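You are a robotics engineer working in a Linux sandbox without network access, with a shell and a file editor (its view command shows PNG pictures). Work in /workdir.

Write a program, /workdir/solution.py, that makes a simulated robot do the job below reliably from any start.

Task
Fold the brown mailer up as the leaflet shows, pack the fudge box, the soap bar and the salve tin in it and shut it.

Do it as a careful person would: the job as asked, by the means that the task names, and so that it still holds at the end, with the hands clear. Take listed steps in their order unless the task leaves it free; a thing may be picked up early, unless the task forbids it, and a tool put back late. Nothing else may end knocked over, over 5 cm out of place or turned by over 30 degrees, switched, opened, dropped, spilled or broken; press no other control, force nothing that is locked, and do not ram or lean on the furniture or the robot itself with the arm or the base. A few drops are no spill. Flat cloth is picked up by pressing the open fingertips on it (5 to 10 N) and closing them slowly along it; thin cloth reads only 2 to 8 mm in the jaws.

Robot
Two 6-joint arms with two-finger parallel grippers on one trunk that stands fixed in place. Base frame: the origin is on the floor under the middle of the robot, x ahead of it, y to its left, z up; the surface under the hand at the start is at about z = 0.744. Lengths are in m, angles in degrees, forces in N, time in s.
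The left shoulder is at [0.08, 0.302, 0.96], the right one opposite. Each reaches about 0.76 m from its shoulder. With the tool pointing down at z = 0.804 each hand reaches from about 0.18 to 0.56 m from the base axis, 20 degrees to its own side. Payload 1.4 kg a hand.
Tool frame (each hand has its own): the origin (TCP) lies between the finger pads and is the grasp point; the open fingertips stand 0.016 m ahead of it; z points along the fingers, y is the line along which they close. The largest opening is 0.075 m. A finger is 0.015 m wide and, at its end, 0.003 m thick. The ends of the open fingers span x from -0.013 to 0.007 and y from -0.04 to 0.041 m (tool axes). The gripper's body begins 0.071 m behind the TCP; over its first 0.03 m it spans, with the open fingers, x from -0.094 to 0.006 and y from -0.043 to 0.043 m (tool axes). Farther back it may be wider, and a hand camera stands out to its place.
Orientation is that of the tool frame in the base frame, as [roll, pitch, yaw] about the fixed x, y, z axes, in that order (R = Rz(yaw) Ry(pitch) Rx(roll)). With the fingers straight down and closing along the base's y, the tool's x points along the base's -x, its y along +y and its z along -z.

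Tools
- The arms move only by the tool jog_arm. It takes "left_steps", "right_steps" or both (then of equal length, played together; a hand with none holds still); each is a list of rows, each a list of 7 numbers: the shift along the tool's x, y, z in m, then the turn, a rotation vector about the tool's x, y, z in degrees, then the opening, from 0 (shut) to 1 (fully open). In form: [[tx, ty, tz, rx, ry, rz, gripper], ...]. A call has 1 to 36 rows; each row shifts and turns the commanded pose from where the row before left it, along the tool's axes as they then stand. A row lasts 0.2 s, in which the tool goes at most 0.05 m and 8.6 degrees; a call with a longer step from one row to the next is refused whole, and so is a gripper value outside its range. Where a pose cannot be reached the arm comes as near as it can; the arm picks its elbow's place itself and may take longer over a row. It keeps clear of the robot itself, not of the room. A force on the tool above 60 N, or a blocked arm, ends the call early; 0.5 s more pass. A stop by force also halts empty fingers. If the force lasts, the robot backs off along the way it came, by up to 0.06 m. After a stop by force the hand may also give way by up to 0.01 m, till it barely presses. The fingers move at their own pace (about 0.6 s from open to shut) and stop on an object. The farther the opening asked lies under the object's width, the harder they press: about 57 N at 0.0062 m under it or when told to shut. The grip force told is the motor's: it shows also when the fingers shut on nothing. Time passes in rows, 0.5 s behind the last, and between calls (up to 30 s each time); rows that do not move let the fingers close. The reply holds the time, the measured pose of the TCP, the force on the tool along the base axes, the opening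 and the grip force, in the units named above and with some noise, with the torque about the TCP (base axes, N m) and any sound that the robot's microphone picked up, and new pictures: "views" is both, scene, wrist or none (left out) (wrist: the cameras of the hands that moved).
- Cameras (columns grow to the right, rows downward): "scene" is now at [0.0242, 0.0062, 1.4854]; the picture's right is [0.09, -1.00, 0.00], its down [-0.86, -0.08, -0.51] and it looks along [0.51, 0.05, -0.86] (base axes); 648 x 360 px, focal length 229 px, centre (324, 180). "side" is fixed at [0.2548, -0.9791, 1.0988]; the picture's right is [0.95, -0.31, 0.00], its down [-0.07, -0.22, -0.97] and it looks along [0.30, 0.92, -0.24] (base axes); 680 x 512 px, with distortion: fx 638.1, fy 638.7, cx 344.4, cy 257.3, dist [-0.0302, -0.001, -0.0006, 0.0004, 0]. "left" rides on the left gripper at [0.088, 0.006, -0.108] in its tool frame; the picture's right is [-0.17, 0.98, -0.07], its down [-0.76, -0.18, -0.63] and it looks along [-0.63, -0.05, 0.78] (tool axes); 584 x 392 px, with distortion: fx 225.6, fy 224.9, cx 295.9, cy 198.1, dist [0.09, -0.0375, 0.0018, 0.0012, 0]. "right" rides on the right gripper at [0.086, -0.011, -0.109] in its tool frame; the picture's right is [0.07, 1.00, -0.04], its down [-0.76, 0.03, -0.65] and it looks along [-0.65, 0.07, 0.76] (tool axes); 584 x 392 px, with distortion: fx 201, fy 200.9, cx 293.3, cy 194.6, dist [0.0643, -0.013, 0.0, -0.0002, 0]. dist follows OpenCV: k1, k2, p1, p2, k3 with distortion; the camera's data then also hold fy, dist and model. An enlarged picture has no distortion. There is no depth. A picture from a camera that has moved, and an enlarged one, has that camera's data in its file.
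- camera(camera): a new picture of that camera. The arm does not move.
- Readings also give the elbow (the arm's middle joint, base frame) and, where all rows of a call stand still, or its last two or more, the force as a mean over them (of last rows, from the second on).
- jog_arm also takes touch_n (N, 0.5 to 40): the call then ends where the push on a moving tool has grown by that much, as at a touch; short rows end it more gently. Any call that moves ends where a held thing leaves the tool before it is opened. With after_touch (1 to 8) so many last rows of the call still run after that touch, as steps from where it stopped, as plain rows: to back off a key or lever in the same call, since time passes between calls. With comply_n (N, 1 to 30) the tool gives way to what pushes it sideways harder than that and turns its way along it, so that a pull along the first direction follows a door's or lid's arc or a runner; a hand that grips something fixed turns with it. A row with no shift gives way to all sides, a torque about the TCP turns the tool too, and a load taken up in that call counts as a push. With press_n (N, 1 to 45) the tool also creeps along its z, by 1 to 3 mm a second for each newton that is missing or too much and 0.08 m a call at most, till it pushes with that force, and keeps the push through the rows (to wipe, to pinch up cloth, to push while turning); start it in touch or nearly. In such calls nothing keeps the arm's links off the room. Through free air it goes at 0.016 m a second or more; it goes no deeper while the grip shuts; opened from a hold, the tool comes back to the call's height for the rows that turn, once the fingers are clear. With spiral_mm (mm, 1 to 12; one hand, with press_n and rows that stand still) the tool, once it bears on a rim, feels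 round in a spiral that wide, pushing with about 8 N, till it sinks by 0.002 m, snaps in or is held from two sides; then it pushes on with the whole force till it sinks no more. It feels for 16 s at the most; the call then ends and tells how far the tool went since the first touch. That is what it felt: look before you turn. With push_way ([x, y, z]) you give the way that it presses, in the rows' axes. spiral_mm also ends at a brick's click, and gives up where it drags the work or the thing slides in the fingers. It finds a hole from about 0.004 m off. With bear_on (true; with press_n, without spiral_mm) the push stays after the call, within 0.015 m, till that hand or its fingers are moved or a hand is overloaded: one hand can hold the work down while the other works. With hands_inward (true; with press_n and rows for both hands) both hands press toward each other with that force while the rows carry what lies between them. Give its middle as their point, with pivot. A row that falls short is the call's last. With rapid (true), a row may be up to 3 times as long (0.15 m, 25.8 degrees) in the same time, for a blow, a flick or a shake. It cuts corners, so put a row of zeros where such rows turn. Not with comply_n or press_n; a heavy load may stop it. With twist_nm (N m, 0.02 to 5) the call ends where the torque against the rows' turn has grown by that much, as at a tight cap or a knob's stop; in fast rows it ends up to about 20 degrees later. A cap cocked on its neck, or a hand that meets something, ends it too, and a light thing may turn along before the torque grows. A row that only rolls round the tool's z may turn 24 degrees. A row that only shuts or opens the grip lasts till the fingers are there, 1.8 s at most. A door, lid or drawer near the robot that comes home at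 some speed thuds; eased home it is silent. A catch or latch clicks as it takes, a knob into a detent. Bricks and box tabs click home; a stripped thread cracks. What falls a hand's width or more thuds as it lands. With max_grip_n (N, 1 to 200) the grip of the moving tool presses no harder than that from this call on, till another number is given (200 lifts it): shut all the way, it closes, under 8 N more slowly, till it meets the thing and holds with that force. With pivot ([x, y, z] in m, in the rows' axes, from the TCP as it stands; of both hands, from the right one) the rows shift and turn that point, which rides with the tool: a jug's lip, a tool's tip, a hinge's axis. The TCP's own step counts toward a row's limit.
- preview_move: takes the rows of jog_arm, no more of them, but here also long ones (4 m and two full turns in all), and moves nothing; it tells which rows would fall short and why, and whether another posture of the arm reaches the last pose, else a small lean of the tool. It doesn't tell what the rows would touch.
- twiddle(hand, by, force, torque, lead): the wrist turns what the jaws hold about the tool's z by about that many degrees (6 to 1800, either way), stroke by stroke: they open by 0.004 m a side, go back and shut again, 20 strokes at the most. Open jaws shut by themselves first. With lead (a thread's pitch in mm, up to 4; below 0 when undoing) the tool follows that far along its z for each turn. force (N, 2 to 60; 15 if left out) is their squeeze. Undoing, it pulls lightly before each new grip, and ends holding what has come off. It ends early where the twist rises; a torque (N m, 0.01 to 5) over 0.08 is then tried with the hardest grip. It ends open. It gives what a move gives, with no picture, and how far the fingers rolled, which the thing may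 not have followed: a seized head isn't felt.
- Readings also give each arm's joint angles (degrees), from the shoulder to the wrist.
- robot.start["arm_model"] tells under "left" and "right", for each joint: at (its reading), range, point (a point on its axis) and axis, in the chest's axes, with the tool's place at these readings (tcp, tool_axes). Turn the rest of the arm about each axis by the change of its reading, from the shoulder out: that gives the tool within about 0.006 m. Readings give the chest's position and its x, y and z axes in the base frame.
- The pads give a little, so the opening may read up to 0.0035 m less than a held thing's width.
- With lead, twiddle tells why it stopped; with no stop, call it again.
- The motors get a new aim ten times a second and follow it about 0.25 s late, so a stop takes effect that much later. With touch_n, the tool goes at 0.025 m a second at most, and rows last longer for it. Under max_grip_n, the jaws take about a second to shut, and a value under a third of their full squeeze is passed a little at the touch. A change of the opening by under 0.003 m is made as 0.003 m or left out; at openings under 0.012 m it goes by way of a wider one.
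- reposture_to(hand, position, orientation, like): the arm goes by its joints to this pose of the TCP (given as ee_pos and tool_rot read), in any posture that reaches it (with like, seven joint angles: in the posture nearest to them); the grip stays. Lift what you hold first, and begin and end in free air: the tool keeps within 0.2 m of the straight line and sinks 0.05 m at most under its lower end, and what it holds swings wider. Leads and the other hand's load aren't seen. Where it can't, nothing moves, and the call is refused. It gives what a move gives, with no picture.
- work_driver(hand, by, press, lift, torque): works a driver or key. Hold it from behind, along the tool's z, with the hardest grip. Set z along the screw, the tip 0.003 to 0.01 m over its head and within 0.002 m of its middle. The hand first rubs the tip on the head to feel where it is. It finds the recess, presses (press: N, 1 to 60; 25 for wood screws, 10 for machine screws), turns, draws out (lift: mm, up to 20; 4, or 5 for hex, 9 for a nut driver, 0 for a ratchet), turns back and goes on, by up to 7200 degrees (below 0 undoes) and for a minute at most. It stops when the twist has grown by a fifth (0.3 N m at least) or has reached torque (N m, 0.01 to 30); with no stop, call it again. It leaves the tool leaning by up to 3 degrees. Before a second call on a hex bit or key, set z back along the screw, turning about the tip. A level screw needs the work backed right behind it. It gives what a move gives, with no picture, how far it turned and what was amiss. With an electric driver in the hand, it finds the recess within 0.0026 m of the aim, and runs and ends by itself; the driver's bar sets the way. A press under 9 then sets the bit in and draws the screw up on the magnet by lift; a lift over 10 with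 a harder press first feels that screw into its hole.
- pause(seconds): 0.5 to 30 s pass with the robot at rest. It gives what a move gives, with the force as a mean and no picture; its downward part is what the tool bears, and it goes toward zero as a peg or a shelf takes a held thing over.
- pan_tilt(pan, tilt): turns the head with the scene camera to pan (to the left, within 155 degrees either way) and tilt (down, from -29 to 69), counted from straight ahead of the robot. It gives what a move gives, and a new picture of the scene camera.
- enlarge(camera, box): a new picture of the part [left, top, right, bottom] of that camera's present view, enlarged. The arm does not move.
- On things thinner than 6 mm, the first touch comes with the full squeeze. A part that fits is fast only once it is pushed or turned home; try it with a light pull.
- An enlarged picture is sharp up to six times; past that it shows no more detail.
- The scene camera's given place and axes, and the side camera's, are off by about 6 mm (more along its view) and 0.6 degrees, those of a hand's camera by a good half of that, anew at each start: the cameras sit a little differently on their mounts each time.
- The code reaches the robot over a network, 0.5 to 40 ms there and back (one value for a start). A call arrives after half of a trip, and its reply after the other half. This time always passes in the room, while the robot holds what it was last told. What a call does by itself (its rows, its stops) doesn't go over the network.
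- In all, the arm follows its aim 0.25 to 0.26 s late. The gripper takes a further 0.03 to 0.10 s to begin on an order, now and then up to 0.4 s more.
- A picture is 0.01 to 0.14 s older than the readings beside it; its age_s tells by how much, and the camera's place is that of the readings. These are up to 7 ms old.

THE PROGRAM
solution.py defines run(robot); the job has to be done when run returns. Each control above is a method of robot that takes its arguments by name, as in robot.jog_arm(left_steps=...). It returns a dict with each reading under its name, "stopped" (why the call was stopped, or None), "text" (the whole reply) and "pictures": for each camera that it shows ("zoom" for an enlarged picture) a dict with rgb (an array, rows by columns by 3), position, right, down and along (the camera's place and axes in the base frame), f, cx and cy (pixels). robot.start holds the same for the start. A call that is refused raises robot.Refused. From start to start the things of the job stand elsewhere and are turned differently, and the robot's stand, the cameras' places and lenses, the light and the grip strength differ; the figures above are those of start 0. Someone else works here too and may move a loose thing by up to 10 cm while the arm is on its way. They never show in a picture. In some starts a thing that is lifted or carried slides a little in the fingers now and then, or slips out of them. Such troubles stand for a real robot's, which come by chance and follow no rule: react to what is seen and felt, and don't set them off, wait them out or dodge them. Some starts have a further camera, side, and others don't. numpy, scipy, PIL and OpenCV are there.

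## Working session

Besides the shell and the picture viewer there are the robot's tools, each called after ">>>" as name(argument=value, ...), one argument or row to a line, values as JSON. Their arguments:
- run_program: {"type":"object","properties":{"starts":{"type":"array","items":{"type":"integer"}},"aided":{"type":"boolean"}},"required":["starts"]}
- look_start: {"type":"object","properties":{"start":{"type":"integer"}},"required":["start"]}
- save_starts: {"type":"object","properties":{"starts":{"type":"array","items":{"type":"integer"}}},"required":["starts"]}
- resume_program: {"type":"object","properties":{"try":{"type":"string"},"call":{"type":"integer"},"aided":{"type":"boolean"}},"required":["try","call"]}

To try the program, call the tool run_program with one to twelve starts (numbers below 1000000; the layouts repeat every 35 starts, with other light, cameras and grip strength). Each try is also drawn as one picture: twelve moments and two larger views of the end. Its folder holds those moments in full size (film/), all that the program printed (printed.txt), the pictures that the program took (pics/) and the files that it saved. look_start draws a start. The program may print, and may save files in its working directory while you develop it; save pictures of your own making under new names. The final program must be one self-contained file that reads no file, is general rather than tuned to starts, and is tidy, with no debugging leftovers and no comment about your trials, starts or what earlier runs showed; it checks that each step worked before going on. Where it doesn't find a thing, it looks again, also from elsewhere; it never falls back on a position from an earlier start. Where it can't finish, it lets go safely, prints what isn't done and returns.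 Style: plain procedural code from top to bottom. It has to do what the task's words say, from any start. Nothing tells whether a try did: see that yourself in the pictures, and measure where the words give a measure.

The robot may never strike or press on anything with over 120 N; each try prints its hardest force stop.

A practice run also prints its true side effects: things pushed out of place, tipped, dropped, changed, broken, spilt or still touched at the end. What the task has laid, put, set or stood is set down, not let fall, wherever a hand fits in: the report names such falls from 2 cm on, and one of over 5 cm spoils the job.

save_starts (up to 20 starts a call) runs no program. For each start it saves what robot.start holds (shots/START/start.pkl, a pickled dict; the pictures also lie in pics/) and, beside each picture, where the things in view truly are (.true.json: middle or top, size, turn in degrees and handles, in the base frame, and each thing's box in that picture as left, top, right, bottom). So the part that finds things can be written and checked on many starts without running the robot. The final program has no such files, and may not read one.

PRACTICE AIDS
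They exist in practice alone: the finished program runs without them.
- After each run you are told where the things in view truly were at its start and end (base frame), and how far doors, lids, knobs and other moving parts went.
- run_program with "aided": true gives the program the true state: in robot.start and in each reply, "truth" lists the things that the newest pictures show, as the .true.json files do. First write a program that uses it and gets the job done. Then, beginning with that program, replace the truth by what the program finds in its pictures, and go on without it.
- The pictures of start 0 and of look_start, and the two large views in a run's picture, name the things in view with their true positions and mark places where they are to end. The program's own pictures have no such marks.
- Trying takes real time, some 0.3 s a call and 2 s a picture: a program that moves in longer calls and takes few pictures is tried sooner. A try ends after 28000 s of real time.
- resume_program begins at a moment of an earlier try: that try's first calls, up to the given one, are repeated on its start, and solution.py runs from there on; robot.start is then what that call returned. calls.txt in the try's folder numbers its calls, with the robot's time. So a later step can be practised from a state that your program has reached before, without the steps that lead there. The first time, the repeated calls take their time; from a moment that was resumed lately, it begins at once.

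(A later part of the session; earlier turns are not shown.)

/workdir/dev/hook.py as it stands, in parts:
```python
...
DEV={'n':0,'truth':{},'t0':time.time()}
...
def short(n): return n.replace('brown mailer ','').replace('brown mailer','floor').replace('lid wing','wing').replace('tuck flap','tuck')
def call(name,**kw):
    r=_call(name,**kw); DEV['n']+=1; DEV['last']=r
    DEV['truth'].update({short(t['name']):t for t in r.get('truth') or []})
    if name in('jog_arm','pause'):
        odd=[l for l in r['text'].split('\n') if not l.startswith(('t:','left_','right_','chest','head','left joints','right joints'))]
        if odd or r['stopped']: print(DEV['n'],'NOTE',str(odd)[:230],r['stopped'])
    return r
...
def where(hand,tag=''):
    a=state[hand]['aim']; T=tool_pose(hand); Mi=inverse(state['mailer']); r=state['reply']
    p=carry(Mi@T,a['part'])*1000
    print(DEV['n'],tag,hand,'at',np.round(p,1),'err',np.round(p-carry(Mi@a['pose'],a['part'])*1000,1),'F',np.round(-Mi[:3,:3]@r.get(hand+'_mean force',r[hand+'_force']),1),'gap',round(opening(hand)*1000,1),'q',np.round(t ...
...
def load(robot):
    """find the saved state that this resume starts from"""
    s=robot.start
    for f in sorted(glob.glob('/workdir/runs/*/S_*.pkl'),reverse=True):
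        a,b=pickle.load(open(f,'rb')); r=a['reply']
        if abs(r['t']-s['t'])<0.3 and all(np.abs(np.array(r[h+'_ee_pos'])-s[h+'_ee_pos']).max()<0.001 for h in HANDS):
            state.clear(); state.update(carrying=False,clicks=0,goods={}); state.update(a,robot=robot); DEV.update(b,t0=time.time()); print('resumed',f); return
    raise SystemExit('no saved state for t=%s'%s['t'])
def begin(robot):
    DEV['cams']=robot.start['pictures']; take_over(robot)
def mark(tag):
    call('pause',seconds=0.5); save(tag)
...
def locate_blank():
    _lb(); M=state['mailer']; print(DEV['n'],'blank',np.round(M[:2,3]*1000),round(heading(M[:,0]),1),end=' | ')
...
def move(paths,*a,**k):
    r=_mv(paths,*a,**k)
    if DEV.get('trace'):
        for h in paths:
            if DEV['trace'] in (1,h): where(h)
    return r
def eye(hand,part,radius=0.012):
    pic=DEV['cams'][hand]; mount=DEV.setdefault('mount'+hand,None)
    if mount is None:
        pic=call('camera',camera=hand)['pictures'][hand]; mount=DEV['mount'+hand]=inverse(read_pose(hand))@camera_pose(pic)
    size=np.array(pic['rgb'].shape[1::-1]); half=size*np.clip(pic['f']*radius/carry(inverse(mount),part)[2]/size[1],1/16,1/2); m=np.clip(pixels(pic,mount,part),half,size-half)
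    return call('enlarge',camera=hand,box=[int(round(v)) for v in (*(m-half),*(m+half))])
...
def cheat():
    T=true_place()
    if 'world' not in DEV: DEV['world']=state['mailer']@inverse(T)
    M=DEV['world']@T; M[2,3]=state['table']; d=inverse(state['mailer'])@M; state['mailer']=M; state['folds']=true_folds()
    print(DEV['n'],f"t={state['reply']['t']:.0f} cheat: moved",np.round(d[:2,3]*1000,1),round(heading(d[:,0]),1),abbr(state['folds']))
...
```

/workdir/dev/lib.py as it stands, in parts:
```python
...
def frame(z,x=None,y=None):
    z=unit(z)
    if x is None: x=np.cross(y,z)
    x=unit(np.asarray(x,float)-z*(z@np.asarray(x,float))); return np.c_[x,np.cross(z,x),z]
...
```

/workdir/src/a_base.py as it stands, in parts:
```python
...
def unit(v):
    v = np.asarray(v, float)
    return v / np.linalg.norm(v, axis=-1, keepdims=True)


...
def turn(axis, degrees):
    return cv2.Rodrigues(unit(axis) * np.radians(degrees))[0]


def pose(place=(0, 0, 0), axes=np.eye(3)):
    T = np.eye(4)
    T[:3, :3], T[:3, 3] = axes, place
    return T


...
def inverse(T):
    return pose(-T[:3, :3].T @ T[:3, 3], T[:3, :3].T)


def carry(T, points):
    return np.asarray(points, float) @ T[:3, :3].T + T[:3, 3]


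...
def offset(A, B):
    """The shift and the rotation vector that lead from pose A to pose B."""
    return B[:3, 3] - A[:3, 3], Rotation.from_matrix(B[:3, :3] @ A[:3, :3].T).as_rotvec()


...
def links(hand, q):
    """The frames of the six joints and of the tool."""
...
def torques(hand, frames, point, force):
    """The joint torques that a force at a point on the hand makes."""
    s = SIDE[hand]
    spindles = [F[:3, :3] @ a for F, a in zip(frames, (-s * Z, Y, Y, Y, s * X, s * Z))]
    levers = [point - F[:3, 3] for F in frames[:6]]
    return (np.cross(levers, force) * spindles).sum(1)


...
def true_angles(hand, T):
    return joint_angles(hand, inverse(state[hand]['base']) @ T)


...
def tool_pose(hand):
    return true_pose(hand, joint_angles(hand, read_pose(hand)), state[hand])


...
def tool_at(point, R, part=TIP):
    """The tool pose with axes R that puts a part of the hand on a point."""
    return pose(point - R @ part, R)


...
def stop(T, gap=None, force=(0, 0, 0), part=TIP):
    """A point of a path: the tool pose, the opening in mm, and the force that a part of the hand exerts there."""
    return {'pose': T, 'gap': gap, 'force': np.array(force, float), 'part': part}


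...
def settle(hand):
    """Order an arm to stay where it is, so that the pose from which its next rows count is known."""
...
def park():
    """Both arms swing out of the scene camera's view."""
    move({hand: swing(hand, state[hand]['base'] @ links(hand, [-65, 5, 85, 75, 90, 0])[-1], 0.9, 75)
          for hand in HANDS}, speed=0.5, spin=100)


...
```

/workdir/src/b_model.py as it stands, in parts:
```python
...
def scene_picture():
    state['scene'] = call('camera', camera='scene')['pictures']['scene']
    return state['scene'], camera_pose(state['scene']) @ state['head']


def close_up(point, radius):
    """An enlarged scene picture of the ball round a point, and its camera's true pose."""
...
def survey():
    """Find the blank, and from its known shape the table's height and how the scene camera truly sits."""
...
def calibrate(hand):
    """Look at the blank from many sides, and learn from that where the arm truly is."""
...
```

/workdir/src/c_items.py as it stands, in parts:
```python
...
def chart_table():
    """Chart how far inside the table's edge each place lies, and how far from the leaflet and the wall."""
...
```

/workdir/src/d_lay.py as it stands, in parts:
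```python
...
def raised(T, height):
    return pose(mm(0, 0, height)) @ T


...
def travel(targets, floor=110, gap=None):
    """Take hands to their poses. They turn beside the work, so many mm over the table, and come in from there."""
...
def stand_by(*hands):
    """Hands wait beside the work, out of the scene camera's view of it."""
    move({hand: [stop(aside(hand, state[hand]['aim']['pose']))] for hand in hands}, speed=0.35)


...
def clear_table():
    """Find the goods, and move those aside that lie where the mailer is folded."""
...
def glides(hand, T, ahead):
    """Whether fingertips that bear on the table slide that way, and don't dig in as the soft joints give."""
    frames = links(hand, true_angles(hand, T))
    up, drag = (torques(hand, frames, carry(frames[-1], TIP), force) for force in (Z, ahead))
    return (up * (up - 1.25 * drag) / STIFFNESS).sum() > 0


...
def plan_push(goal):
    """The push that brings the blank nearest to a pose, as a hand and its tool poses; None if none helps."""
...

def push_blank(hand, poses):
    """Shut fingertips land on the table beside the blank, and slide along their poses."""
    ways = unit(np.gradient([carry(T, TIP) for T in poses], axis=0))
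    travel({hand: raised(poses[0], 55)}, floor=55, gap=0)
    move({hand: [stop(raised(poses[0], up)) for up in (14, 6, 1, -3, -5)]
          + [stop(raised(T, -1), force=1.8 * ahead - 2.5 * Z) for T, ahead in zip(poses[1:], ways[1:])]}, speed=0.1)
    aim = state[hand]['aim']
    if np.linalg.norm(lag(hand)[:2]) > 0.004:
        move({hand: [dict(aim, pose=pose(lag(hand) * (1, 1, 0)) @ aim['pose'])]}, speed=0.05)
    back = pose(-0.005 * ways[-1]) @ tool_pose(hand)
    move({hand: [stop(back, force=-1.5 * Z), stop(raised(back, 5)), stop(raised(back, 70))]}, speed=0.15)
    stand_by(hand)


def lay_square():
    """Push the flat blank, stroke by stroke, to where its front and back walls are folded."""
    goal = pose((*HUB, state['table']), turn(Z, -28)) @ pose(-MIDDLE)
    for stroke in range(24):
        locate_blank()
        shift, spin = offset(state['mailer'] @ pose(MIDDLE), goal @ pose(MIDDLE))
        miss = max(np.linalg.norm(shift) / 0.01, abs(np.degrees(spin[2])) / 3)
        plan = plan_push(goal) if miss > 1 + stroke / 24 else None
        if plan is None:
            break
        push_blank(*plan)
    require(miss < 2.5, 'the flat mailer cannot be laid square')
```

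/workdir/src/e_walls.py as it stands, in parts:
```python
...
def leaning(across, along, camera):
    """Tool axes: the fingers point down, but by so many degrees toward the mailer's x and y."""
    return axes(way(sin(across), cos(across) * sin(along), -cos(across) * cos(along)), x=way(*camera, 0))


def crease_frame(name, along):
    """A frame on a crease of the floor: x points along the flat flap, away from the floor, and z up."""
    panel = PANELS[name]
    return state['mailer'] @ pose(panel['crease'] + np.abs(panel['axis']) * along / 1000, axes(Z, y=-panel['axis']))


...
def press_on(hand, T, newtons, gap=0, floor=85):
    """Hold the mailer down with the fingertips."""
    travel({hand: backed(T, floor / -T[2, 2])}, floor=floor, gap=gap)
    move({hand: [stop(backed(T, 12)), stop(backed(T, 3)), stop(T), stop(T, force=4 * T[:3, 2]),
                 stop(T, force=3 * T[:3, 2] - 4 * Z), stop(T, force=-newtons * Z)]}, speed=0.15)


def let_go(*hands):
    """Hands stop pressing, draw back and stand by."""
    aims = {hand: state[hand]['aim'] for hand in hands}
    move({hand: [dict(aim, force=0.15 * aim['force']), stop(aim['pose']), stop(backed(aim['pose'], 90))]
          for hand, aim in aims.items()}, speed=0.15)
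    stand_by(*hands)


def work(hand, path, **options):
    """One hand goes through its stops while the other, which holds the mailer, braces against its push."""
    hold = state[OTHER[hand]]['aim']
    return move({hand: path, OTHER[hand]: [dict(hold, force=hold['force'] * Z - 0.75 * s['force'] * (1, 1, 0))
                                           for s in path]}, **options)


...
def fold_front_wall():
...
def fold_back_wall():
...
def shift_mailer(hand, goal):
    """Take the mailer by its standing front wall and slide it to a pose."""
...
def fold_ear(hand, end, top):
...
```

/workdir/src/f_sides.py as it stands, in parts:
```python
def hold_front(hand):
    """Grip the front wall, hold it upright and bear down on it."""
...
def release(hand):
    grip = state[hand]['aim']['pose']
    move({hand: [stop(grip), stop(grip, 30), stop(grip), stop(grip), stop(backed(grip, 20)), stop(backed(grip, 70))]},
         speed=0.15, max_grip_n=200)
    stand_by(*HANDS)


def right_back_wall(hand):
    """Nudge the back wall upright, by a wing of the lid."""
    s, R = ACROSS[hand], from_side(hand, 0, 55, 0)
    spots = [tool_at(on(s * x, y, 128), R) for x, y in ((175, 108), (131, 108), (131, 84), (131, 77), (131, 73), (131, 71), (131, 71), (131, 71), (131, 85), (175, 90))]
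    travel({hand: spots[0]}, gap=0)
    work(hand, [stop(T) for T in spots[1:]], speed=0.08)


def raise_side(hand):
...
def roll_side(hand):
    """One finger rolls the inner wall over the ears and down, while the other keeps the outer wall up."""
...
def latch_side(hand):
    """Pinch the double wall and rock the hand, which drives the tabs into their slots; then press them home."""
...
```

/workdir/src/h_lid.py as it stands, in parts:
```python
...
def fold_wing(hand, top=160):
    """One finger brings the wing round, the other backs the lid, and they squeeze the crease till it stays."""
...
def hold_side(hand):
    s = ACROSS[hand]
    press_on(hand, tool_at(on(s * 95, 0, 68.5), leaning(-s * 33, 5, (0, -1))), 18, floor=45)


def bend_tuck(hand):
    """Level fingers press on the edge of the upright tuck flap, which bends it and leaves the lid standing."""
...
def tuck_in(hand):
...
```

```bash
cd /workdir && cat >> dev/hook.py <<'EOF'
def snap(tag):
    prior=(state['mailer'].copy(),dict(state['folds'])); print(tag,end=' ')
    if 'side' in DEV['cams']: call('camera',camera='side')
    cheat(); sc=scene_picture(); pic,cam=close_up(on(0,30,60),0.24)
    pickle.dump(dict(tag=tag,pic=pic,cam=cam,scene=sc,prior=prior,mailer=state['mailer'],folds=state['folds'],seen=[short(t['name']) for t in DEV['last'].get('truth') or []],
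        state={k:v for k,v in state.items() if k not in('robot','inside','room','scene')}),open(f"V_{DEV['n']:03d}_{tag}.pkl",'wb'))
def quiet():
    for n in ('look','look2','where','some'): globals()[n]=lambda *a,**k:None
def B(): return pose((0.40,0,state['table']),turn(Z,-90))
def F(n): return state['folds'].get(n,0)
def s_cal(): park(); survey(); calibrate('left'); calibrate('right'); chart_table()
def s_clear(): clear_table()
def s_laid(): lay_square(); snap('flat')
def s_front(): fold_front_wall(); snap('front'); assert F('front wall')>70
def s_back(): fold_back_wall(); snap('back'); assert F('back wall')>70
def s_B(): shift_mailer('right',B()); stand_by('right'); snap('B')
def s_ears():
    for h in ('left','right'):
        hold_front(OTHER[h]); snap('held'); fold_ear(h,'front',142); fold_ear(h,'back',152); stand_by(h); snap(h+'ears')
        if h=='left': release(OTHER[h]); snap('rel')
    right_back_wall('right'); stand_by('right'); snap('nudged')
def s_one(): raise_side('right'); roll_side('right'); latch_side('right'); release('left'); snap('one')
def s_box(): hold_front('right'); snap('held'); raise_side('left'); roll_side('left'); latch_side('left'); release('right'); snap('box')
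def s_wings():
    for h in ('right','left'): hold_front(OTHER[h]); fold_wing(h); release(OTHER[h]); snap(h+'wing')
def s_bent(): hold_side('left'); bend_tuck('right'); snap('bent')
def s_shut(): tuck_in('right'); let_go(*HANDS); snap('shut')
STAGES='cal clear laid front back B ears one box wings bent shut'.split()
def flow(robot,a='cal',b='shut'):
    begin(robot) if a=='cal' else load(robot)
    try:
        for s in STAGES[STAGES.index(a):STAGES.index(b)+1]: globals()['s_'+s](); mark(s)
    except Exception as e: print('FAILED',s,repr(e),[f'{f.name}:{f.lineno}' for f in traceback.extract_tb(e.__traceback__)][1:])
EOF
sed -i "/look2(hand); print('    ', path/d" src/e_walls.py
cat > solution.py <<'EOF'
exec(open('/workdir/dev/hook.py').read())
def run(robot): flow(robot)
EOF
```

```text
(no output)
```

>>> run_program(
  starts=[5,28],
  aided=true,
)

```text
start 5: the program ran to its end; ended at 141 s after 86 calls; force stops 1, the hardest at 60 N; side effects: none; picture: runs/092_start5/film.png
truly, at the start (base frame, m): brown mailer middle [0.406, -0.059, 0.741], turned 144.0 degrees; fudge box middle [0.447, 0.377, 0.75], turned 34.0 degrees; brown mailer inside top [0.404, -0.062, 0.743], turned 144.0 degrees; soap bar middle [0.28, 0.287, 0.75], turned 15.0 degrees; salve tin middle [0.315, -0.46, 0.749], turned 4.0 degrees; brown mailer right front ear middle [0.36, 0.085, 0.741], turned to -0.0 degrees (shut 90.0, open 0.0); brown mailer right wall top middle [0.271, 0.038, 0.741], turned to 0.0 degrees (shut 90.0, open 0.0); brown mailer right inner wall middle [0.242, 0.059, 0.741], turned to 0.0 degrees (shut 90.0, open 0.0); brown mailer right outer wall middle [0.3, 0.017, 0.741], turned to -0.0 degrees (shut 90.0, open 0.0);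 brown mailer back wall middle [0.353, -0.133, 0.741], turned to -0.0 degrees (shut 90.0, open 0.0); brown mailer right back ear middle [0.255, -0.061, 0.741], turned to 0.0 degrees (shut 90.0, open 0.0); brown mailer lid middle [0.3, -0.206, 0.741], turned to -0.0 degrees (shut 90.0, open 0.0); brown mailer right lid wing middle [0.21, -0.142, 0.741], turned to 0.0 degrees (shut 90.0, open 0.0); brown mailer front wall middle [0.459, 0.015, 0.741], turned to 0.0 degrees (shut 90.0, open 0.0); brown mailer left back ear middle [0.452, -0.203, 0.741], turned to 0.0 degrees (shut 90.0, open 0.0); brown mailer tuck flap middle [0.25, -0.276, 0.741], turned to -0.0 degrees (shut 90.0, open 0.0)
truly, at the end (base frame, m): brown mailer middle [0.494, 0.015, 0.741], turned 83.0 degrees; fudge box middle [0.465, 0.44, 0.75], turned 35.0 degrees; brown mailer inside top [0.49, 0.015, 0.743], turned 83.0 degrees; soap bar middle [0.311, 0.44, 0.75], turned 42.0 degrees; salve tin middle [0.315, -0.46, 0.749], turned 4.0 degrees; brown mailer right front ear middle [0.598, 0.125, 0.741], turned to -0.0 degrees (shut 90.0, open 0.0); brown mailer right wall top middle [0.514, 0.181, 0.741], turned to 0.0 degrees (shut 90.0, open 0.0); brown mailer right outer wall middle [0.509, 0.145, 0.741], turned to 0.0 degrees (shut 90.0, open 0.0); brown mailer right inner wall middle [0.518, 0.216, 0.742], turned to 0.0 degrees (shut 90.0, open 0.0); brown mailer front wall middle [0.585, 0.004, 0.741], turned to -0.0 degrees (shut 90.0, open 0.0); brown mailer right back ear middle [0.419, 0.146, 0.741], turned to 0.0 degrees (shut 90.0, open 0.0); brown mailer left lid wing middle [0.3, -0.074, 0.741], turned to 0.0 degrees (shut 90.0, open 0.0); brown mailer back wall middle [0.403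, 0.026, 0.741], turned to 0.0 degrees (shut 90.0, open 0.0); brown mailer left back ear middle [0.39, -0.095, 0.741], turned to 0.0 degrees (shut 90.0, open 0.0); brown mailer left inner wall middle [0.47, -0.186, 0.741], turned to 0.0 degrees (shut 90.0, open 0.0); brown mailer left wall top middle [0.474, -0.151, 0.741], turned to 0.0 degrees (shut 90.0, open 0.0)
truly, parts that move: brown mailer right front ear turns from 90 (shut) to 0 (open) degrees: -0 at the start, -0 to -0 on the way, -0 at the end; brown mailer right wall top turns from 90 (shut) to 0 (open) degrees: 0 at the start, 0 to 0 on the way, 0 at the end; brown mailer right inner wall turns from 90 (shut) to 0 (open) degrees: 0 at the start, 0 to 0 on the way, 0 at the end; brown mailer right outer wall turns from 90 (shut) to 0 (open) degrees: -0 at the start, -0 to -0 on the way, 0 at the end; brown mailer back wall turns from 90 (shut) to 0 (open) degrees: -0 at the start, -0 to -0 on the way, 0 at the end; brown mailer right back ear turns from 90 (shut) to 0 (open) degrees: 0 at the start, 0 to 0 on the way, 0 at the end; brown mailer lid turns from 90 (shut) to 0 (open) degrees: -0 at the start, -0 to -0 on the way, -0 at the end; brown mailer right lid wing turns from 90 (shut) to 0 (open) degrees: 0 at the start, 0 to 0 on the way, 0 at the end
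20 blank [395. -62.] 144.3 | left 12 rms [0.7 1.1 0.8]
35 blank [395. -62.] 144.3 | right 12 rms [0.6 1.  0.5]
SAVED cal at call 37 t=72 real=82
40 t=72 see fudge box ('fudge box', array([433., 368.]), 34, array([85., 40.]), np.float64(0.6))
43 t=73 see soap bar ('soap bar', array([269., 281.]), 15, array([71., 46.]), np.float64(0.2))
46 t=74 see salve tin ('salve tin', array([ 303., -462.]), 91, array([54., 54.]), np.float64(1.1))
47 t=78 see fudge box ('fudge box', array([436., 376.]), 34, array([87., 41.]), np.float64(0.2))
50 t=83 pick fudge box ('left', 37.6)
53 t=88 set True [456. 437.]
56 t=89 see fudge box ('fudge box', array([452., 431.]), 35, array([85., 40.]), np.float64(0.7))
57 t=93 see soap bar ('soap bar', array([269., 286.]), 15, array([72., 46.]), np.float64(0.8))
58 t=94 see soap bar ('soap bar', array([269., 287.]), 16, array([72., 46.]), np.float64(0.5))
61 t=99 pick soap bar ('left', 49.3)
64 t=104 set True [298. 438.]
67 t=106 see soap bar ('soap bar', array([299., 431.]), 42, array([71., 46.]), np.float64(0.3))
SAVED clear at call 68 t=107 real=124
70 blank [395. -62.] 144.3 | 70 t=107 push ('right', array([493.,  62.]), np.float64(120.5))
77 blank [492.  58.] 126.2 | 77 t=119 push ('right', array([461.,  82.]), np.float64(86.8))
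83 blank [467.  91.] 104.2 | 83 t=131 push ('left', array([480., -20.]), np.float64(65.3))
85 NOTE ['stops so far: 1, the hardest at 60 N', 'stopped in row 21 (left hand): the force on the tool passed its limit at 60 N (the readings are from after the stop); the commanded pose is now the measured one'] stopped in row 21 (left hand): the force on the tool passed its limit at 60 N (the readings are from after the stop); the commanded pose is now the measured one
FAILED laid RuntimeError('an arm was stopped on its way') ['s_laid:106', 'lay_square:257', 'push_blank:237', 'move:52', 'move:265', 'require:95']

start 28: the program ran to its end; ended at 143 s after 88 calls; force stops 0; side effects: none; picture: runs/092_start28/film.png
truly, at the start (base frame, m): brown mailer middle [0.455, -0.214, 0.734], turned 149.0 degrees; fudge box middle [0.44, 0.283, 0.743], turned 81.0 degrees; brown mailer inside top [0.453, -0.218, 0.736], turned 149.0 degrees; soap bar middle [0.551, 0.169, 0.742], turned 69.0 degrees; salve tin middle [0.472, -0.636, 0.742], turned -151.0 degrees; brown mailer right lid wing middle [0.266, -0.311, 0.734], turned to 0.0 degrees (shut 90.0, open 0.0); brown mailer right back ear middle [0.305, -0.228, 0.734], turned to -0.0 degrees (shut 90.0, open 0.0); brown mailer back wall middle [0.408, -0.292, 0.734], turned to -0.0 degrees (shut 90.0, open 0.0); brown mailer lid middle [0.361, -0.369, 0.734], turned to -0.0 degrees (shut 90.0, open 0.0); brown mailer right outer wall middle [0.344, -0.146, 0.734], turned to -0.0 degrees (shut 90.0, open 0.0); brown mailer tuck flap middle [0.316, -0.443, 0.734], turned to -0.0 degrees (shut 90.0, open 0.0); brown mailer right wall top middle [0.313, -0.127, 0.734], turned to -0.0 degrees (shut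 90.0, open 0.0); brown mailer right inner wall middle [0.283, -0.109, 0.734], turned to -0.0 degrees (shut 90.0, open 0.0); brown mailer left lid wing middle [0.455, -0.428, 0.734], turned to 0.0 degrees (shut 90.0, open 0.0); brown mailer left back ear middle [0.512, -0.354, 0.734], turned to 0.0 degrees (shut 90.0, open 0.0); brown mailer right front ear middle [0.399, -0.074, 0.734], turned to -0.0 degrees (shut 90.0, open 0.0)
truly, at the end (base frame, m): brown mailer middle [0.453, 0.042, 0.734], turned 94.0 degrees; fudge box middle [0.466, 0.442, 0.743], turned 81.0 degrees; brown mailer inside top [0.449, 0.042, 0.736], turned 94.0 degrees; soap bar middle [0.582, 0.405, 0.742], turned 69.0 degrees; salve tin middle [0.472, -0.636, 0.742], turned -151.0 degrees; brown mailer right front ear middle [0.534, 0.17, 0.734], turned to -0.0 degrees (shut 90.0, open 0.0); brown mailer right wall top middle [0.441, 0.209, 0.734], turned to -0.0 degrees (shut 90.0, open 0.0); brown mailer right outer wall middle [0.444, 0.173, 0.734], turned to -0.0 degrees (shut 90.0, open 0.0); brown mailer right inner wall middle [0.439, 0.244, 0.734], turned to 0.0 degrees (shut 90.0, open 0.0); brown mailer front wall middle [0.544, 0.049, 0.734], turned to -0.0 degrees (shut 90.0, open 0.0); brown mailer right back ear middle [0.354, 0.157, 0.734], turned to 0.0 degrees (shut 90.0, open 0.0); brown mailer left lid wing middle [0.279, -0.081, 0.734], turned to 0.0 degrees (shut 90.0, open 0.0); brown mailer left inner wall middle [0.467, -0.159, 0.734], turned to 0.0 degrees (shut 90.0, open 0.0); brown mailer left back ear middle [0.371, -0.085, 0.734], turned to 0.0 degrees (shut 90.0, open 0.0); brown mailer back wall middle [0.361, 0.036, 0.734], turned to 0.0 degrees (shut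 90.0, open 0.0); brown mailer left wall top middle [0.465, -0.124, 0.734], turned to 0.0 degrees (shut 90.0, open 0.0)
truly, parts that move: brown mailer right lid wing turns from 90 (shut) to 0 (open) degrees: 0 at the start, 0 to 0 on the way, 0 at the end; brown mailer right back ear turns from 90 (shut) to 0 (open) degrees: -0 at the start, -0 to -0 on the way, 0 at the end; brown mailer back wall turns from 90 (shut) to 0 (open) degrees: -0 at the start, -0 to -0 on the way, 0 at the end; brown mailer lid turns from 90 (shut) to 0 (open) degrees: -0 at the start, -0 to -0 on the way, -0 at the end; brown mailer right outer wall turns from 90 (shut) to 0 (open) degrees: -0 at the start, -0 to -0 on the way, -0 at the end; brown mailer tuck flap turns from 90 (shut) to 0 (open) degrees: -0 at the start, -0 to -0 on the way, 0 at the end; brown mailer right wall top turns from 90 (shut) to 0 (open) degrees: -0 at the start, -0 to -0 on the way, -0 at the end; brown mailer right inner wall turns from 90 (shut) to 0 (open) degrees: -0 at the start, -0 to -0 on the way, 0 at the end
20 blank [ 444. -215.] 148.1 | left 12 rms [2.7 0.8 0.9]
35 blank [ 444. -215.] 148.1 | right 12 rms [0.8 0.7 0.7]
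SAVED cal at call 37 t=72 real=83
41 t=73 see fudge box ('fudge box', array([430., 278.]), 81, array([87., 40.]), np.float64(4.5))
44 t=74 see soap bar ('soap bar', array([539., 165.]), 69, array([64., 41.]), np.float64(4.0))
47 t=75 see salve tin ('salve tin', array([ 457., -636.]), 91, array([57., 57.]), np.float64(1.6))
48 t=80 see fudge box ('fudge box', array([432., 282.]), 81, array([87., 40.]), np.float64(4.3))
51 t=84 pick fudge box ('left', 38.8)
54 t=90 set True [459. 435.]
58 t=91 see fudge box ('fudge box', array([456., 435.]), 81, array([87., 41.]), np.float64(4.2))
59 t=96 see soap bar ('soap bar', array([541., 165.]), 68, array([63., 41.]), np.float64(2.5))
62 t=101 pick soap bar ('left', 42.0)
65 t=107 set True [578. 395.]
68 t=109 see soap bar ('soap bar', array([570., 398.]), 69, array([63., 41.]), np.float64(4.4))
SAVED clear at call 69 t=110 real=128
71 blank [ 444. -215.] 148.1 | 71 t=110 push ('right', array([465., -32.]), np.float64(132.0))
77 blank [464. -27.] 132.4 | 77 t=120 push ('right', array([461.,  72.]), np.float64(99.4))
84 blank [436.  65.] 101.1 | 84 t=131 push ('left', array([442., -42.]), np.float64(62.5))
87 NOTE ['stops so far: 1', 'stopped in row 4 (left hand): the arm was blocked (hand on something outside); the commanded pose is now the measured one'] stopped in row 4 (left hand): the arm was blocked (hand on something outside); the commanded pose is now the measured one
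FAILED laid RuntimeError('an arm was stopped on its way') ['s_laid:106', 'lay_square:257', 'push_blank:241', 'move:52', 'move:265', 'require:95']
```

```bash
cd /workdir && cat >> dev/hook.py <<'EOF'
def load2(robot,f):
    a,b=pickle.load(open('/workdir/runs/'+f+'.pkl','rb')); state.clear(); state.update(a,robot=robot); DEV.update(b,t0=time.time()); call('pause',seconds=0.5)
    for h in HANDS: settle(h)
EOF
cat > solution.py <<'EOF'
exec(open('/workdir/dev/hook.py').read())
def run(robot):
    load2(robot,'092_start28/S_clear'); locate_blank()
    hand,poses=plan_push(pose((*HUB, state['table']), turn(Z, -28)) @ pose(-MIDDLE))
    ways = unit(np.gradient([carry(T, TIP) for T in poses], axis=0))
    def rep(w):
        T=state[hand]['aim']['pose']; fr=links(hand,true_angles(hand,T)); p=carry(fr[-1],TIP); tz=torques(hand,fr,p,Z); tw=torques(hand,fr,p,w)
        print(np.round(carry(T,TIP)*1000),'lag',np.round(lag(hand)*1000,1),'F',state['reply'][hand+'_force'],'q',np.round(true_angles(hand,T)),'dq',np.round(true_angles(hand,tool_pose(hand))-true_angles(hand,T),1),'jam',round((tz*tz/STIFFNESS).sum()/(tz*tw/STIFFNESS).sum(),2))
    travel({hand: raised(poses[0], 55)}, floor=55, gap=0)
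    move({hand: [stop(raised(poses[0], up)) for up in (14, 6, 1, -3, -5)]},speed=0.1); rep(ways[0])
    for T, ahead in zip(poses[1:], ways[1:]):
        move({hand:[stop(raised(T, -1), force=1.8 * ahead - 2.5 * Z)]}, speed=0.1,views='wrist'); rep(ahead)
        if np.linalg.norm(lag(hand))>0.04: break
EOF
```

```text
(no output)
```

>>> resume_program(
  try="092_start28",
  call=84,
)

```text
start 28: the program ran to its end; ended at 146 s after 13 calls; force stops 0; side effects: farm box right front ear is still touched; picture: runs/093_start28/film.png
truly, at the start (base frame, m): brown mailer middle [0.455, -0.214, 0.734], turned 149.0 degrees; fudge box middle [0.44, 0.283, 0.743], turned 81.0 degrees; brown mailer inside top [0.453, -0.218, 0.736], turned 149.0 degrees; soap bar middle [0.551, 0.169, 0.742], turned 69.0 degrees; salve tin middle [0.472, -0.636, 0.742], turned -151.0 degrees; brown mailer right lid wing middle [0.266, -0.311, 0.734], turned to 0.0 degrees (shut 90.0, open 0.0); brown mailer right back ear middle [0.305, -0.228, 0.734], turned to -0.0 degrees (shut 90.0, open 0.0); brown mailer back wall middle [0.408, -0.292, 0.734], turned to -0.0 degrees (shut 90.0, open 0.0); brown mailer lid middle [0.361, -0.369, 0.734], turned to -0.0 degrees (shut 90.0, open 0.0); brown mailer right outer wall middle [0.344, -0.146, 0.734], turned to -0.0 degrees (shut 90.0, open 0.0); brown mailer tuck flap middle [0.316, -0.443, 0.734], turned to -0.0 degrees (shut 90.0, open 0.0); brown mailer right wall top middle [0.313, -0.127, 0.734], turned to -0.0 degrees (shut 90.0, open 0.0); brown mailer right inner wall middle [0.283, -0.109, 0.734], turned to -0.0 degrees (shut 90.0, open 0.0); brown mailer left lid wing middle [0.455, -0.428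, 0.734], turned to 0.0 degrees (shut 90.0, open 0.0); brown mailer left back ear middle [0.512, -0.354, 0.734], turned to 0.0 degrees (shut 90.0, open 0.0); brown mailer right front ear middle [0.399, -0.074, 0.734], turned to -0.0 degrees (shut 90.0, open 0.0)
truly, at the end (base frame, m): brown mailer middle [0.456, 0.028, 0.734], turned 90.0 degrees; fudge box middle [0.466, 0.442, 0.743], turned 81.0 degrees; brown mailer inside top [0.452, 0.028, 0.736], turned 90.0 degrees; soap bar middle [0.582, 0.405, 0.742], turned 69.0 degrees; salve tin middle [0.472, -0.636, 0.742], turned -151.0 degrees; brown mailer right front ear middle [0.547, 0.148, 0.734], turned to 0.0 degrees (shut 90.0, open 0.0); brown mailer right wall top middle [0.458, 0.194, 0.734], turned to -0.0 degrees (shut 90.0, open 0.0); brown mailer right outer wall middle [0.457, 0.159, 0.734], turned to -0.0 degrees (shut 90.0, open 0.0); brown mailer right inner wall middle [0.458, 0.23, 0.734], turned to 0.0 degrees (shut 90.0, open 0.0); brown mailer front wall middle [0.548, 0.027, 0.734], turned to -0.0 degrees (shut 90.0, open 0.0); brown mailer right back ear middle [0.367, 0.149, 0.734], turned to 0.0 degrees (shut 90.0, open 0.0); brown mailer left inner wall middle [0.455, -0.175, 0.734], turned to 0.0 degrees (shut 90.0, open 0.0); brown mailer left back ear middle [0.366, -0.093, 0.734], turned to 0.0 degrees (shut 90.0, open 0.0); brown mailer left lid wing middle [0.274, -0.082, 0.734], turned to 0.0 degrees (shut 90.0, open 0.0); brown mailer left wall top middle [0.455, -0.139, 0.734], turned to 0.0 degrees (shut 90.0, open 0.0); brown mailer back wall middle [0.365, 0.028, 0.734], turned to 0.0 degrees (shut 90.0, open 0.0)
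truly, parts that move: brown mailer right lid wing turns from 90 (shut) to 0 (open) degrees: 0 at the start, 0 to 0 on the way, 0 at the end; brown mailer right back ear turns from 90 (shut) to 0 (open) degrees: -0 at the start, -0 to -0 on the way, 0 at the end; brown mailer back wall turns from 90 (shut) to 0 (open) degrees: -0 at the start, -0 to -0 on the way, 0 at the end; brown mailer lid turns from 90 (shut) to 0 (open) degrees: -0 at the start, -0 to -0 on the way, -0 at the end; brown mailer right outer wall turns from 90 (shut) to 0 (open) degrees: -0 at the start, -0 to -0 on the way, -0 at the end; brown mailer tuck flap turns from 90 (shut) to 0 (open) degrees: -0 at the start, -0 to -0 on the way, 0 at the end; brown mailer right wall top turns from 90 (shut) to 0 (open) degrees: -0 at the start, -0 to -0 on the way, -0 at the end; brown mailer right inner wall turns from 90 (shut) to 0 (open) degrees: -0 at the start, -0 to -0 on the way, 0 at the end
74 blank [436.  65.] 101.1 | 74 t=134 push ('left', array([442., -42.]), np.float64(62.5))
[494. 246. 734.] lag [ 2.   0.4 -3.1] F [-1.2, 1.0, 3.4] q [ 2. 48. 94. 34. 90. 80.] dq [ 0.  -0.7  0.6  0.2 -0.1  0.1] jam 2.13
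[496. 234. 738.] lag [ 3.5 -8.1  0.3] F [0.5, 5.0, 3.4] q [ 4. 48. 93. 35. 90. 80.] dq [-0.7 -0.3  0.4  0.6  0.9 -0. ] jam 1.3
[515. 215. 738.] lag [ 14.2 -18.4   0.6] F [-4.9, 1.6, 1.2] q [ 6. 52. 85. 39. 90. 81.] dq [-1.  -0.2 -0.2  4.   2.9 -0.8] jam 1.26
[532. 195. 738.] lag [ 4.8 -7.4  0.5] F [-3.9, 2.6, 1.6] q [ 8. 56. 76. 43. 90. 81.] dq [-0.4  0.1 -0.3  1.7  1.1 -0.2] jam 1.38
[547. 174. 738.] lag [ 5.6 -8.6  0.8] F [-3.2, 4.9, 6.0] q [10. 57. 76. 39. 89. 81.] dq [-0.8 -0.  -0.1  1.8  0.3 -0.2] jam 1.36
[561. 152. 738.] lag [ 18.6 -29.3   1. ] F [-5.0, 6.9, 8.7] q [12. 57. 77. 33. 89. 81.] dq [-2.  -0.6 -0.1  6.5  2.4 -0.7] jam 1.39
[572. 128. 738.] lag [ 29.2 -51.3   0.9] F [-6.3, 12.2, 14.2] q [14. 57. 77. 28. 89. 81.] dq [-3.  -1.3 -0.4 11.3  5.1 -1.6] jam 1.47
```

```bash
cd /workdir && python3 - <<'EOF'
p='src/d_lay.py'; s=open(p).read()
old=s[s.index("def push_blank(hand, poses):"):s.index("def lay_square")]
new='''def push_blank(hand, poses):
    """Shut fingertips feel for the table beside the blank, and skim over it along their poses."""
    travel({hand: raised(poses[0], 55)}, floor=55, gap=0)
    move({hand: [stop(raised(poses[0], up)) for up in (14, 6, 1, -3, -5, -6)]}, speed=0.1)
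    level = -6 - 1000 * lag(hand)[2] + 0.9
    up = level
    for T in poses:
        move({hand: [stop(raised(T, up))]}, speed=0.08)
        off = up - 1000 * lag(hand)[2] - level
        print(f'{up - level:.1f}/{off:.1f}/{1000 * np.linalg.norm(lag(hand)[:2]):.0f}', end=' ')
        up -= 0.7 * off
        if off > 3 or np.linalg.norm(lag(hand)) > 0.02:
            break
    back = pose(-0.005 * unit(offset(*poses[-2:])[0])) @ tool_pose(hand)
    move({hand: [stop(back), stop(raised(back, 5)), stop(raised(back, 70))]}, speed=0.15)
    stand_by(hand)


'''
s=s.replace(old,new); open(p,'w').write(s)
EOF
cat > solution.py <<'EOF'
exec(open('/workdir/dev/hook.py').read())
def run(robot): flow(robot,'laid')
EOF
```

```text
(no output)
```

>>> resume_program(
  try="092_start28",
  call=69,
  aided=true,
)

```text
start 28: the program ran to its end; ended at 476 s after 303 calls; force stops 0; side effects: none; picture: runs/094_start28/film.png
truly, at the start (base frame, m): brown mailer middle [0.455, -0.214, 0.734], turned 149.0 degrees; fudge box middle [0.44, 0.283, 0.743], turned 81.0 degrees; brown mailer inside top [0.453, -0.218, 0.736], turned 149.0 degrees; soap bar middle [0.551, 0.169, 0.742], turned 69.0 degrees; salve tin middle [0.472, -0.636, 0.742], turned -151.0 degrees; brown mailer right lid wing middle [0.266, -0.311, 0.734], turned to 0.0 degrees (shut 90.0, open 0.0); brown mailer right back ear middle [0.305, -0.228, 0.734], turned to -0.0 degrees (shut 90.0, open 0.0); brown mailer back wall middle [0.408, -0.292, 0.734], turned to -0.0 degrees (shut 90.0, open 0.0); brown mailer lid middle [0.361, -0.369, 0.734], turned to -0.0 degrees (shut 90.0, open 0.0); brown mailer right outer wall middle [0.344, -0.146, 0.734], turned to -0.0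 degrees (shut 90.0, open 0.0); brown mailer tuck flap middle [0.316, -0.443, 0.734], turned to -0.0 degrees (shut 90.0, open 0.0); brown mailer right wall top middle [0.313, -0.127, 0.734], turned to -0.0 degrees (shut 90.0, open 0.0); brown mailer right inner wall middle [0.283, -0.109, 0.734], turned to -0.0 degrees (shut 90.0, open 0.0); brown mailer left lid wing middle [0.455, -0.428, 0.734], turned to 0.0 degrees (shut 90.0, open 0.0); brown mailer left back ear middle [0.512, -0.354, 0.734], turned to 0.0 degrees (shut 90.0, open 0.0); brown mailer right front ear middle [0.399, -0.074, 0.734], turned to -0.0 degrees (shut 90.0, open 0.0)
truly, at the end (base frame, m): brown mailer middle [0.397, -0.027, 0.734], turned -30.0 degrees; fudge box middle [0.466, 0.442, 0.743], turned 81.0 degrees; brown mailer inside top [0.399, -0.023, 0.736], turned -30.0 degrees; soap bar middle [0.582, 0.405, 0.742], turned 69.0 degrees; salve tin middle [0.472, -0.636, 0.742], turned -151.0 degrees; brown mailer right front ear middle [0.459, -0.148, 0.766], turned to -43.0 degrees (shut 90.0, open 0.0); brown mailer left lid wing middle [0.391, 0.186, 0.734], turned to 0.1 degrees (shut 90.0, open 0.0); brown mailer tuck flap middle [0.53, 0.206, 0.734], turned to -0.0 degrees (shut 90.0, open 0.0); brown mailer lid middle [0.487, 0.131, 0.734], turned to 0.0 degrees (shut 90.0, open 0.0); brown mailer front wall middle [0.369, -0.076, 0.766], turned to 93.8 degrees (shut 90.0, open 0.0); brown mailer left back ear middle [0.336, 0.112, 0.734], turned to 0.0 degrees (shut 90.0, open 0.0); brown mailer right wall top middle [0.542, -0.11, 0.734], turned to -0.1 degrees (shut 90.0, open 0.0); brown mailer right outer wall middle [0.511, -0.092, 0.734], turned to 0.0 degrees (shut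 90.0, open 0.0); brown mailer right inner wall middle [0.572, -0.127, 0.734], turned to 0.1 degrees (shut 90.0, open 0.0); brown mailer back wall middle [0.442, 0.053, 0.734], turned to -0.0 degrees (shut 90.0, open 0.0); brown mailer right lid wing middle [0.584, 0.076, 0.734], turned to 0.0 degrees (shut 90.0, open 0.0)
truly, parts that move: brown mailer right lid wing turns from 90 (shut) to 0 (open) degrees: 0 at the start, 0 to 0 on the way, 0 at the end; brown mailer right back ear turns from 90 (shut) to 0 (open) degrees: -0 at the start, -0 to -0 on the way, 0 at the end; brown mailer back wall turns from 90 (shut) to 0 (open) degrees: -0 at the start, -0 to -0 on the way, -0 at the end; brown mailer lid turns from 90 (shut) to 0 (open) degrees: -0 at the start, -0 to -0 on the way, 0 at the end; brown mailer right outer wall turns from 90 (shut) to 0 (open) degrees: -0 at the start, -0 to -0 on the way, 0 at the end; brown mailer tuck flap turns from 90 (shut) to 0 (open) degrees: -0 at the start, -0 to -0 on the way, -0 at the end; brown mailer right wall top turns from 90 (shut) to 0 (open) degrees: -0 at the start, -0.1 to -0 on the way, -0.1 at the end; brown mailer right inner wall turns from 90 (shut) to 0 (open) degrees: -0 at the start, -0 to 0.1 on the way, 0.1 at the end
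0.1/3 -2.0/-0.0/6 -2.0/0.0/13 217 blank [394.  -2.] 41.5 | 217 t=275 push ('left', array([399., -74.]), np.float64(1.5))
0.0/1.0/3 -0.7/0.7/2 -1.1/2.4/1 -2.8/2.1/4 -4.3/1.9/4 -5.6/2.1/4 -7.1/1.7/5 -8.3/1.9/5 -9.6/1.9/7 -11.0/-0.2/5 233 blank [408. -33.] 25.3 | 233 t=293 push ('left', array([402., -73.]), np.float64(1.4))
0.0/1.6/2 -1.1/3.0/1 -3.2/3.2/2 242 blank [407. -37.] 23.5 | 242 t=304 push ('left', array([401., -76.]), np.float64(-0.4))
0.0/0.7/3 -0.5/0.9/1 -1.1/3.1/3 251 blank [407. -42.] 20.5 | 251 t=314 push ('left', array([402., -73.]), np.float64(2.1))
0.0/-0.2/2 0.1/1.2/2 -0.7/2.6/4 -2.5/2.6/1 -4.3/3.0/3 262 blank [409. -50.] 16.4 | 262 t=326 push ('right', array([388.,  10.]), np.float64(1.1))
0.0/-0.2/1 0.1/-0.1/9 0.2/-0.1/3 0.2/-0.1/6 0.3/0.5/2 -0.0/-0.0/4 274 blank [388.  10.] 2.3 | 274 t=338 push ('left', array([385., -45.]), np.float64(-12.6))
0.0/0.4/3 -0.2/0.1/4 -0.3/-0.3/9 -0.1/-0.7/12 0.4/-0.5/5 0.7/-0.4/3 286 blank [391. -53.] -7.9 | 286 t=351 push ('left', array([401., -47.]), np.float64(-26.3))
0.0/-0.1/4 0.1/-0.4/15 0.3/-0.2/25 295 blank [391. -53.] -7.9 | 295 t=360 push ('left', array([401., -47.]), np.float64(-26.3))
0.0/0.0/3 -0.0/-0.4/14 0.3/0.2/19 0.2/-0.3/13 0.4/-0.7/9 0.9/-0.3/3 307 blank [418. -55.] -22.0 | 307 t=371 push ('right', array([388., -29.]), np.float64(-29.7))
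0.0/0.1/2 -0.1/0.1/6 -0.2/0.7/4 -0.7/-0.0/4 317 blank [389. -29.] -30.5 | flat 319 t=382 cheat: moved [0. 0.] -0.0 
SAVED laid at call 322 t=383 real=361
328 40 32 right at [  30.2 -114.1   36.3] err [ 0.2 -4.6 -5.6] F [-0.2 10.6 -0.4] gap 75.2 q [ 16.  23. 129.   7.  70.  50.]
329 48 38 right at [  29.8 -110.5   41.3] err [-0.2 -7.  -7. ] F [-0.9  9.1 -1.3] gap 75.2 q [ 17.  23. 127.   9.  71.  51.]
     fw=16
335 162.93617964009596 right at [ 28.2 -13.4  15.5] err [-1.8 -1.4 -4.7] F [  0.5   3.5 -20.4] gap 0.0 q [ 27.  42. 101.  25.  81.  58.]
     rbe=0 bw=0 l=-0 t=-0 lbe=0 rfe=-78 fw=161 lfe=-78
front 342 t=422 cheat: moved [-0.7 -4. ] 0.2 rfe=-43 fw=94 lfe=-43
SAVED front at call 345 t=423 real=430
351 40 133 left at [-47.1 208.9  33.1] err [-27.1 -75.2  -4.6] F [-2.7 -1.8  1. ] gap 75.2 q [  7.  59.  69.  66.  48. -22.]
     bw=-0 l=0 t=0
     bw=-0 l=0 t=-0
363 -178.1406890744958 left at [-29.6   8.6  -0.1] err [-29.6  -1.1 -21.2] F [  2.1  -3.8 -18.1] gap 0.0 q [39. 52. 85. 36. 77. 12.]
     rbe=0 bw=-0 l=0 t=-0 lbe=0 rfe=-43 fw=94 lfe=-43
back 370 t=476 cheat: moved [-1.   3.4] 0.2 rfe=-43 fw=94 lfe=-43
FAILED back AssertionError() ['s_back:108']
```

```bash
cd /workdir && head -12 runs/094_start28/printed.txt | sed 's/np.float64//g; s/array//g'
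```

```text
resumed /workdir/runs/092_start28/S_clear.pkl
71 blank [ 444. -215.] 148.1 | 71 t=110 push ('right', ([465., -32.]), (132.0))
0.0/0.1/1 -0.1/0.9/1 -0.7/0.5/1 -1.0/0.2/3 -1.1/-0.0/7 -1.1/-0.1/6 -1.1/-0.0/3 -1.1/-0.7/7 -0.6/-0.4/5 -0.3/0.2/1 87 blank [466. -29.] 132.5 | 87 t=126 push ('right', ([463.,  70.]), (99.6))
0.0/0.4/1 -0.3/0.4/4 -0.6/0.0/2 -0.6/0.1/2 -0.6/0.3/2 -0.9/-0.0/4 -0.9/0.3/9 -1.0/0.0/2 -1.0/0.1/10 -1.1/0.1/20 103 blank [442.  59.] 103.2 | 103 t=142 push ('left', ([451., -47.]), (64.6))
0.0/-0.4/2 0.3/-0.7/6 0.8/0.4/21 112 blank [442.  57.] 102.6 | 112 t=154 push ('left', ([451., -49.]), (64.0))
0.0/0.5/2 -0.4/-0.5/1 -0.0/0.3/2 -0.2/0.0/1 -0.3/0.1/11 -0.3/-0.7/35 124 blank [455.  17.] 91.2 | 124 t=167 push ('left', ([443., -89.]), (52.6))
0.0/1.6/1 -1.1/-0.1/3 -1.0/-0.3/25 133 blank [454.  14.] 90.7 | 133 t=178 push ('left', ([441., -92.]), (52.1))
0.0/-0.4/2 0.3/-0.1/3 0.4/-0.2/8 0.5/-0.3/32 143 blank [455.  -1.] 86.8 | 143 t=189 push ('left', ([443., -87.]), (55.6))
0.0/-0.1/1 0.1/0.4/2 -0.2/-0.7/27 152 blank [454.  -4.] 86.1 | 152 t=200 push ('left', ([441., -90.]), (54.9))
0.0/-0.0/1 0.0/0.1/9 -0.0/-0.3/34 161 blank [453.  -4.] 86.1 | 161 t=212 push ('left', ([441., -90.]), (54.9))
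0.0/-0.1/1 0.1/0.0/10 0.1/-0.5/36 170 blank [454.  -4.] 86.1 | 170 t=223 push ('left', ([441., -90.]), (54.9))
0.0/-0.1/3 0.1/-0.7/8 0.6/-0.8/33 179 blank [454.  -4.] 86.1 | 179 t=234 push ('left', ([441., -90.]), (54.9))
```

```bash
cd /workdir && python3 - <<'EOF'
p='src/d_lay.py'; s=open(p).read()
old=s[s.index("def push_blank(hand, poses):"):s.index("def lay_square")]
new='''def push_blank(hand, poses):
    """Shut fingertips land on the table beside the blank and slide along their poses, unless they stick."""
    ways = unit(np.gradient([carry(T, TIP) for T in poses], axis=0))
    path = [stop(raised(T, -1), force=1.1 * ahead - 1.2 * Z) for T, ahead in zip(poses, ways)]
    travel({hand: raised(poses[0], 55)}, floor=55, gap=0)
    move({hand: [stop(raised(poses[0], up)) for up in (14, 6, 1, -3, -5)] + path[1:3]}, speed=0.1)
    for i in range(3, len(path), 2):
        print(np.round(1000 * lag(hand)), end=' ')
        if np.linalg.norm(lag(hand)) < 0.018:
            move({hand: path[i:i + 2]}, speed=0.1)
    print(np.round(1000 * lag(hand)))
    back = pose(-0.005 * ways[-1]) @ tool_pose(hand)
    move({hand: [stop(back, force=-Z), stop(raised(back, 5)), stop(raised(back, 70))]}, speed=0.15)
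    stand_by(hand)


'''
s=s.replace(old,new).replace("1.25 * drag","2.6 * drag"); open(p,'w').write(s)
EOF
python3 dev/lay3.py
```

```text
[-0.    0.06  0.  ] 0.14101016119614934 270
t14 (26,14) (13,0) (7,1) 0.2s
t16 (65,130) (74,98) (103,67) (55,47) (40,15) (6,2) 0.3s
t21 (50,-8) (19,-1) (4,-0) 0.2s
t22 (66,-87) (57,-62) (29,-34) (21,-2) (7,-1) 0.2s
t27 (76,57) (12,27) (49,7) (20,-1) (18,0) (8,-2) 0.2s
t28 (299,-176) (106,-161) (30,-128) (28,-103) (43,-65) (34,-43) (23,-26) (30,-21) (34,-15) (28,-3) (2,2) 0.4s
t33 (113,141) (11,104) (46,64) (71,53) (82,39) (75,15) (6,1) 0.4s
t34 (134,86) (59,66) (35,29) (17,5) (6,2) 0.3s
rt5 (152,-172) (58,155) (9,135) (61,97) (59,62) (9,25) (30,6) (7,-3) (2,-4) (7,-1) 0.4s
rt7 (70,-34) (5,-4) (5,0) 0.2s
```

```bash
cd /workdir && cat > solution.py <<'EOF'
exec(open('/workdir/dev/hook.py').read())
def run(robot):
    load(robot)
    press_on('right', tool_at(on(-20, 175, 3), leaning(5, 40, (-1, 0))), 22, floor=90); cheat()
    hand='left'; frame=crease_frame('tuck',-20); length=58.1; push=10.4
    tool=lambda a: leaning(np.interp(a, (5, 30), (3, 12)), -np.clip(a, 6, 30), (-1, 0))
    def touch(place, force=(0, 0, 0), angle=0):
        R = tool(angle)
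        part = pad(R, frame[:3, 0], 75)
        return stop(tool_at(carry(frame, mm(*place)), R, part), 75, frame[:3, :3] @ force, part)
    def rep(): where(hand); eye(hand,state[hand]['aim']['part'],0.02); print(np.round(np.degrees(np.arcsin((inverse(state['mailer'])@tool_pose(hand))[:2,2])),1))
    travel({hand: touch((length + 9, 0, 50))['pose']}, floor=50, gap=75)
    move({hand: [touch((length + 9, 0, z)) for z in (12, 5, 1, -3, -6)]}, speed=0.1); rep()
    work(hand, [touch((length + 9 - 3 * f, 0, -1.5), (-f, 0, -4)) for f in (1, 2)]); rep()
    for f in np.linspace(3, push, 4): work(hand,[touch((length, 0, -1.5), (-f, 0, -5))]*2); rep()
EOF
```

```text
(no output)
```

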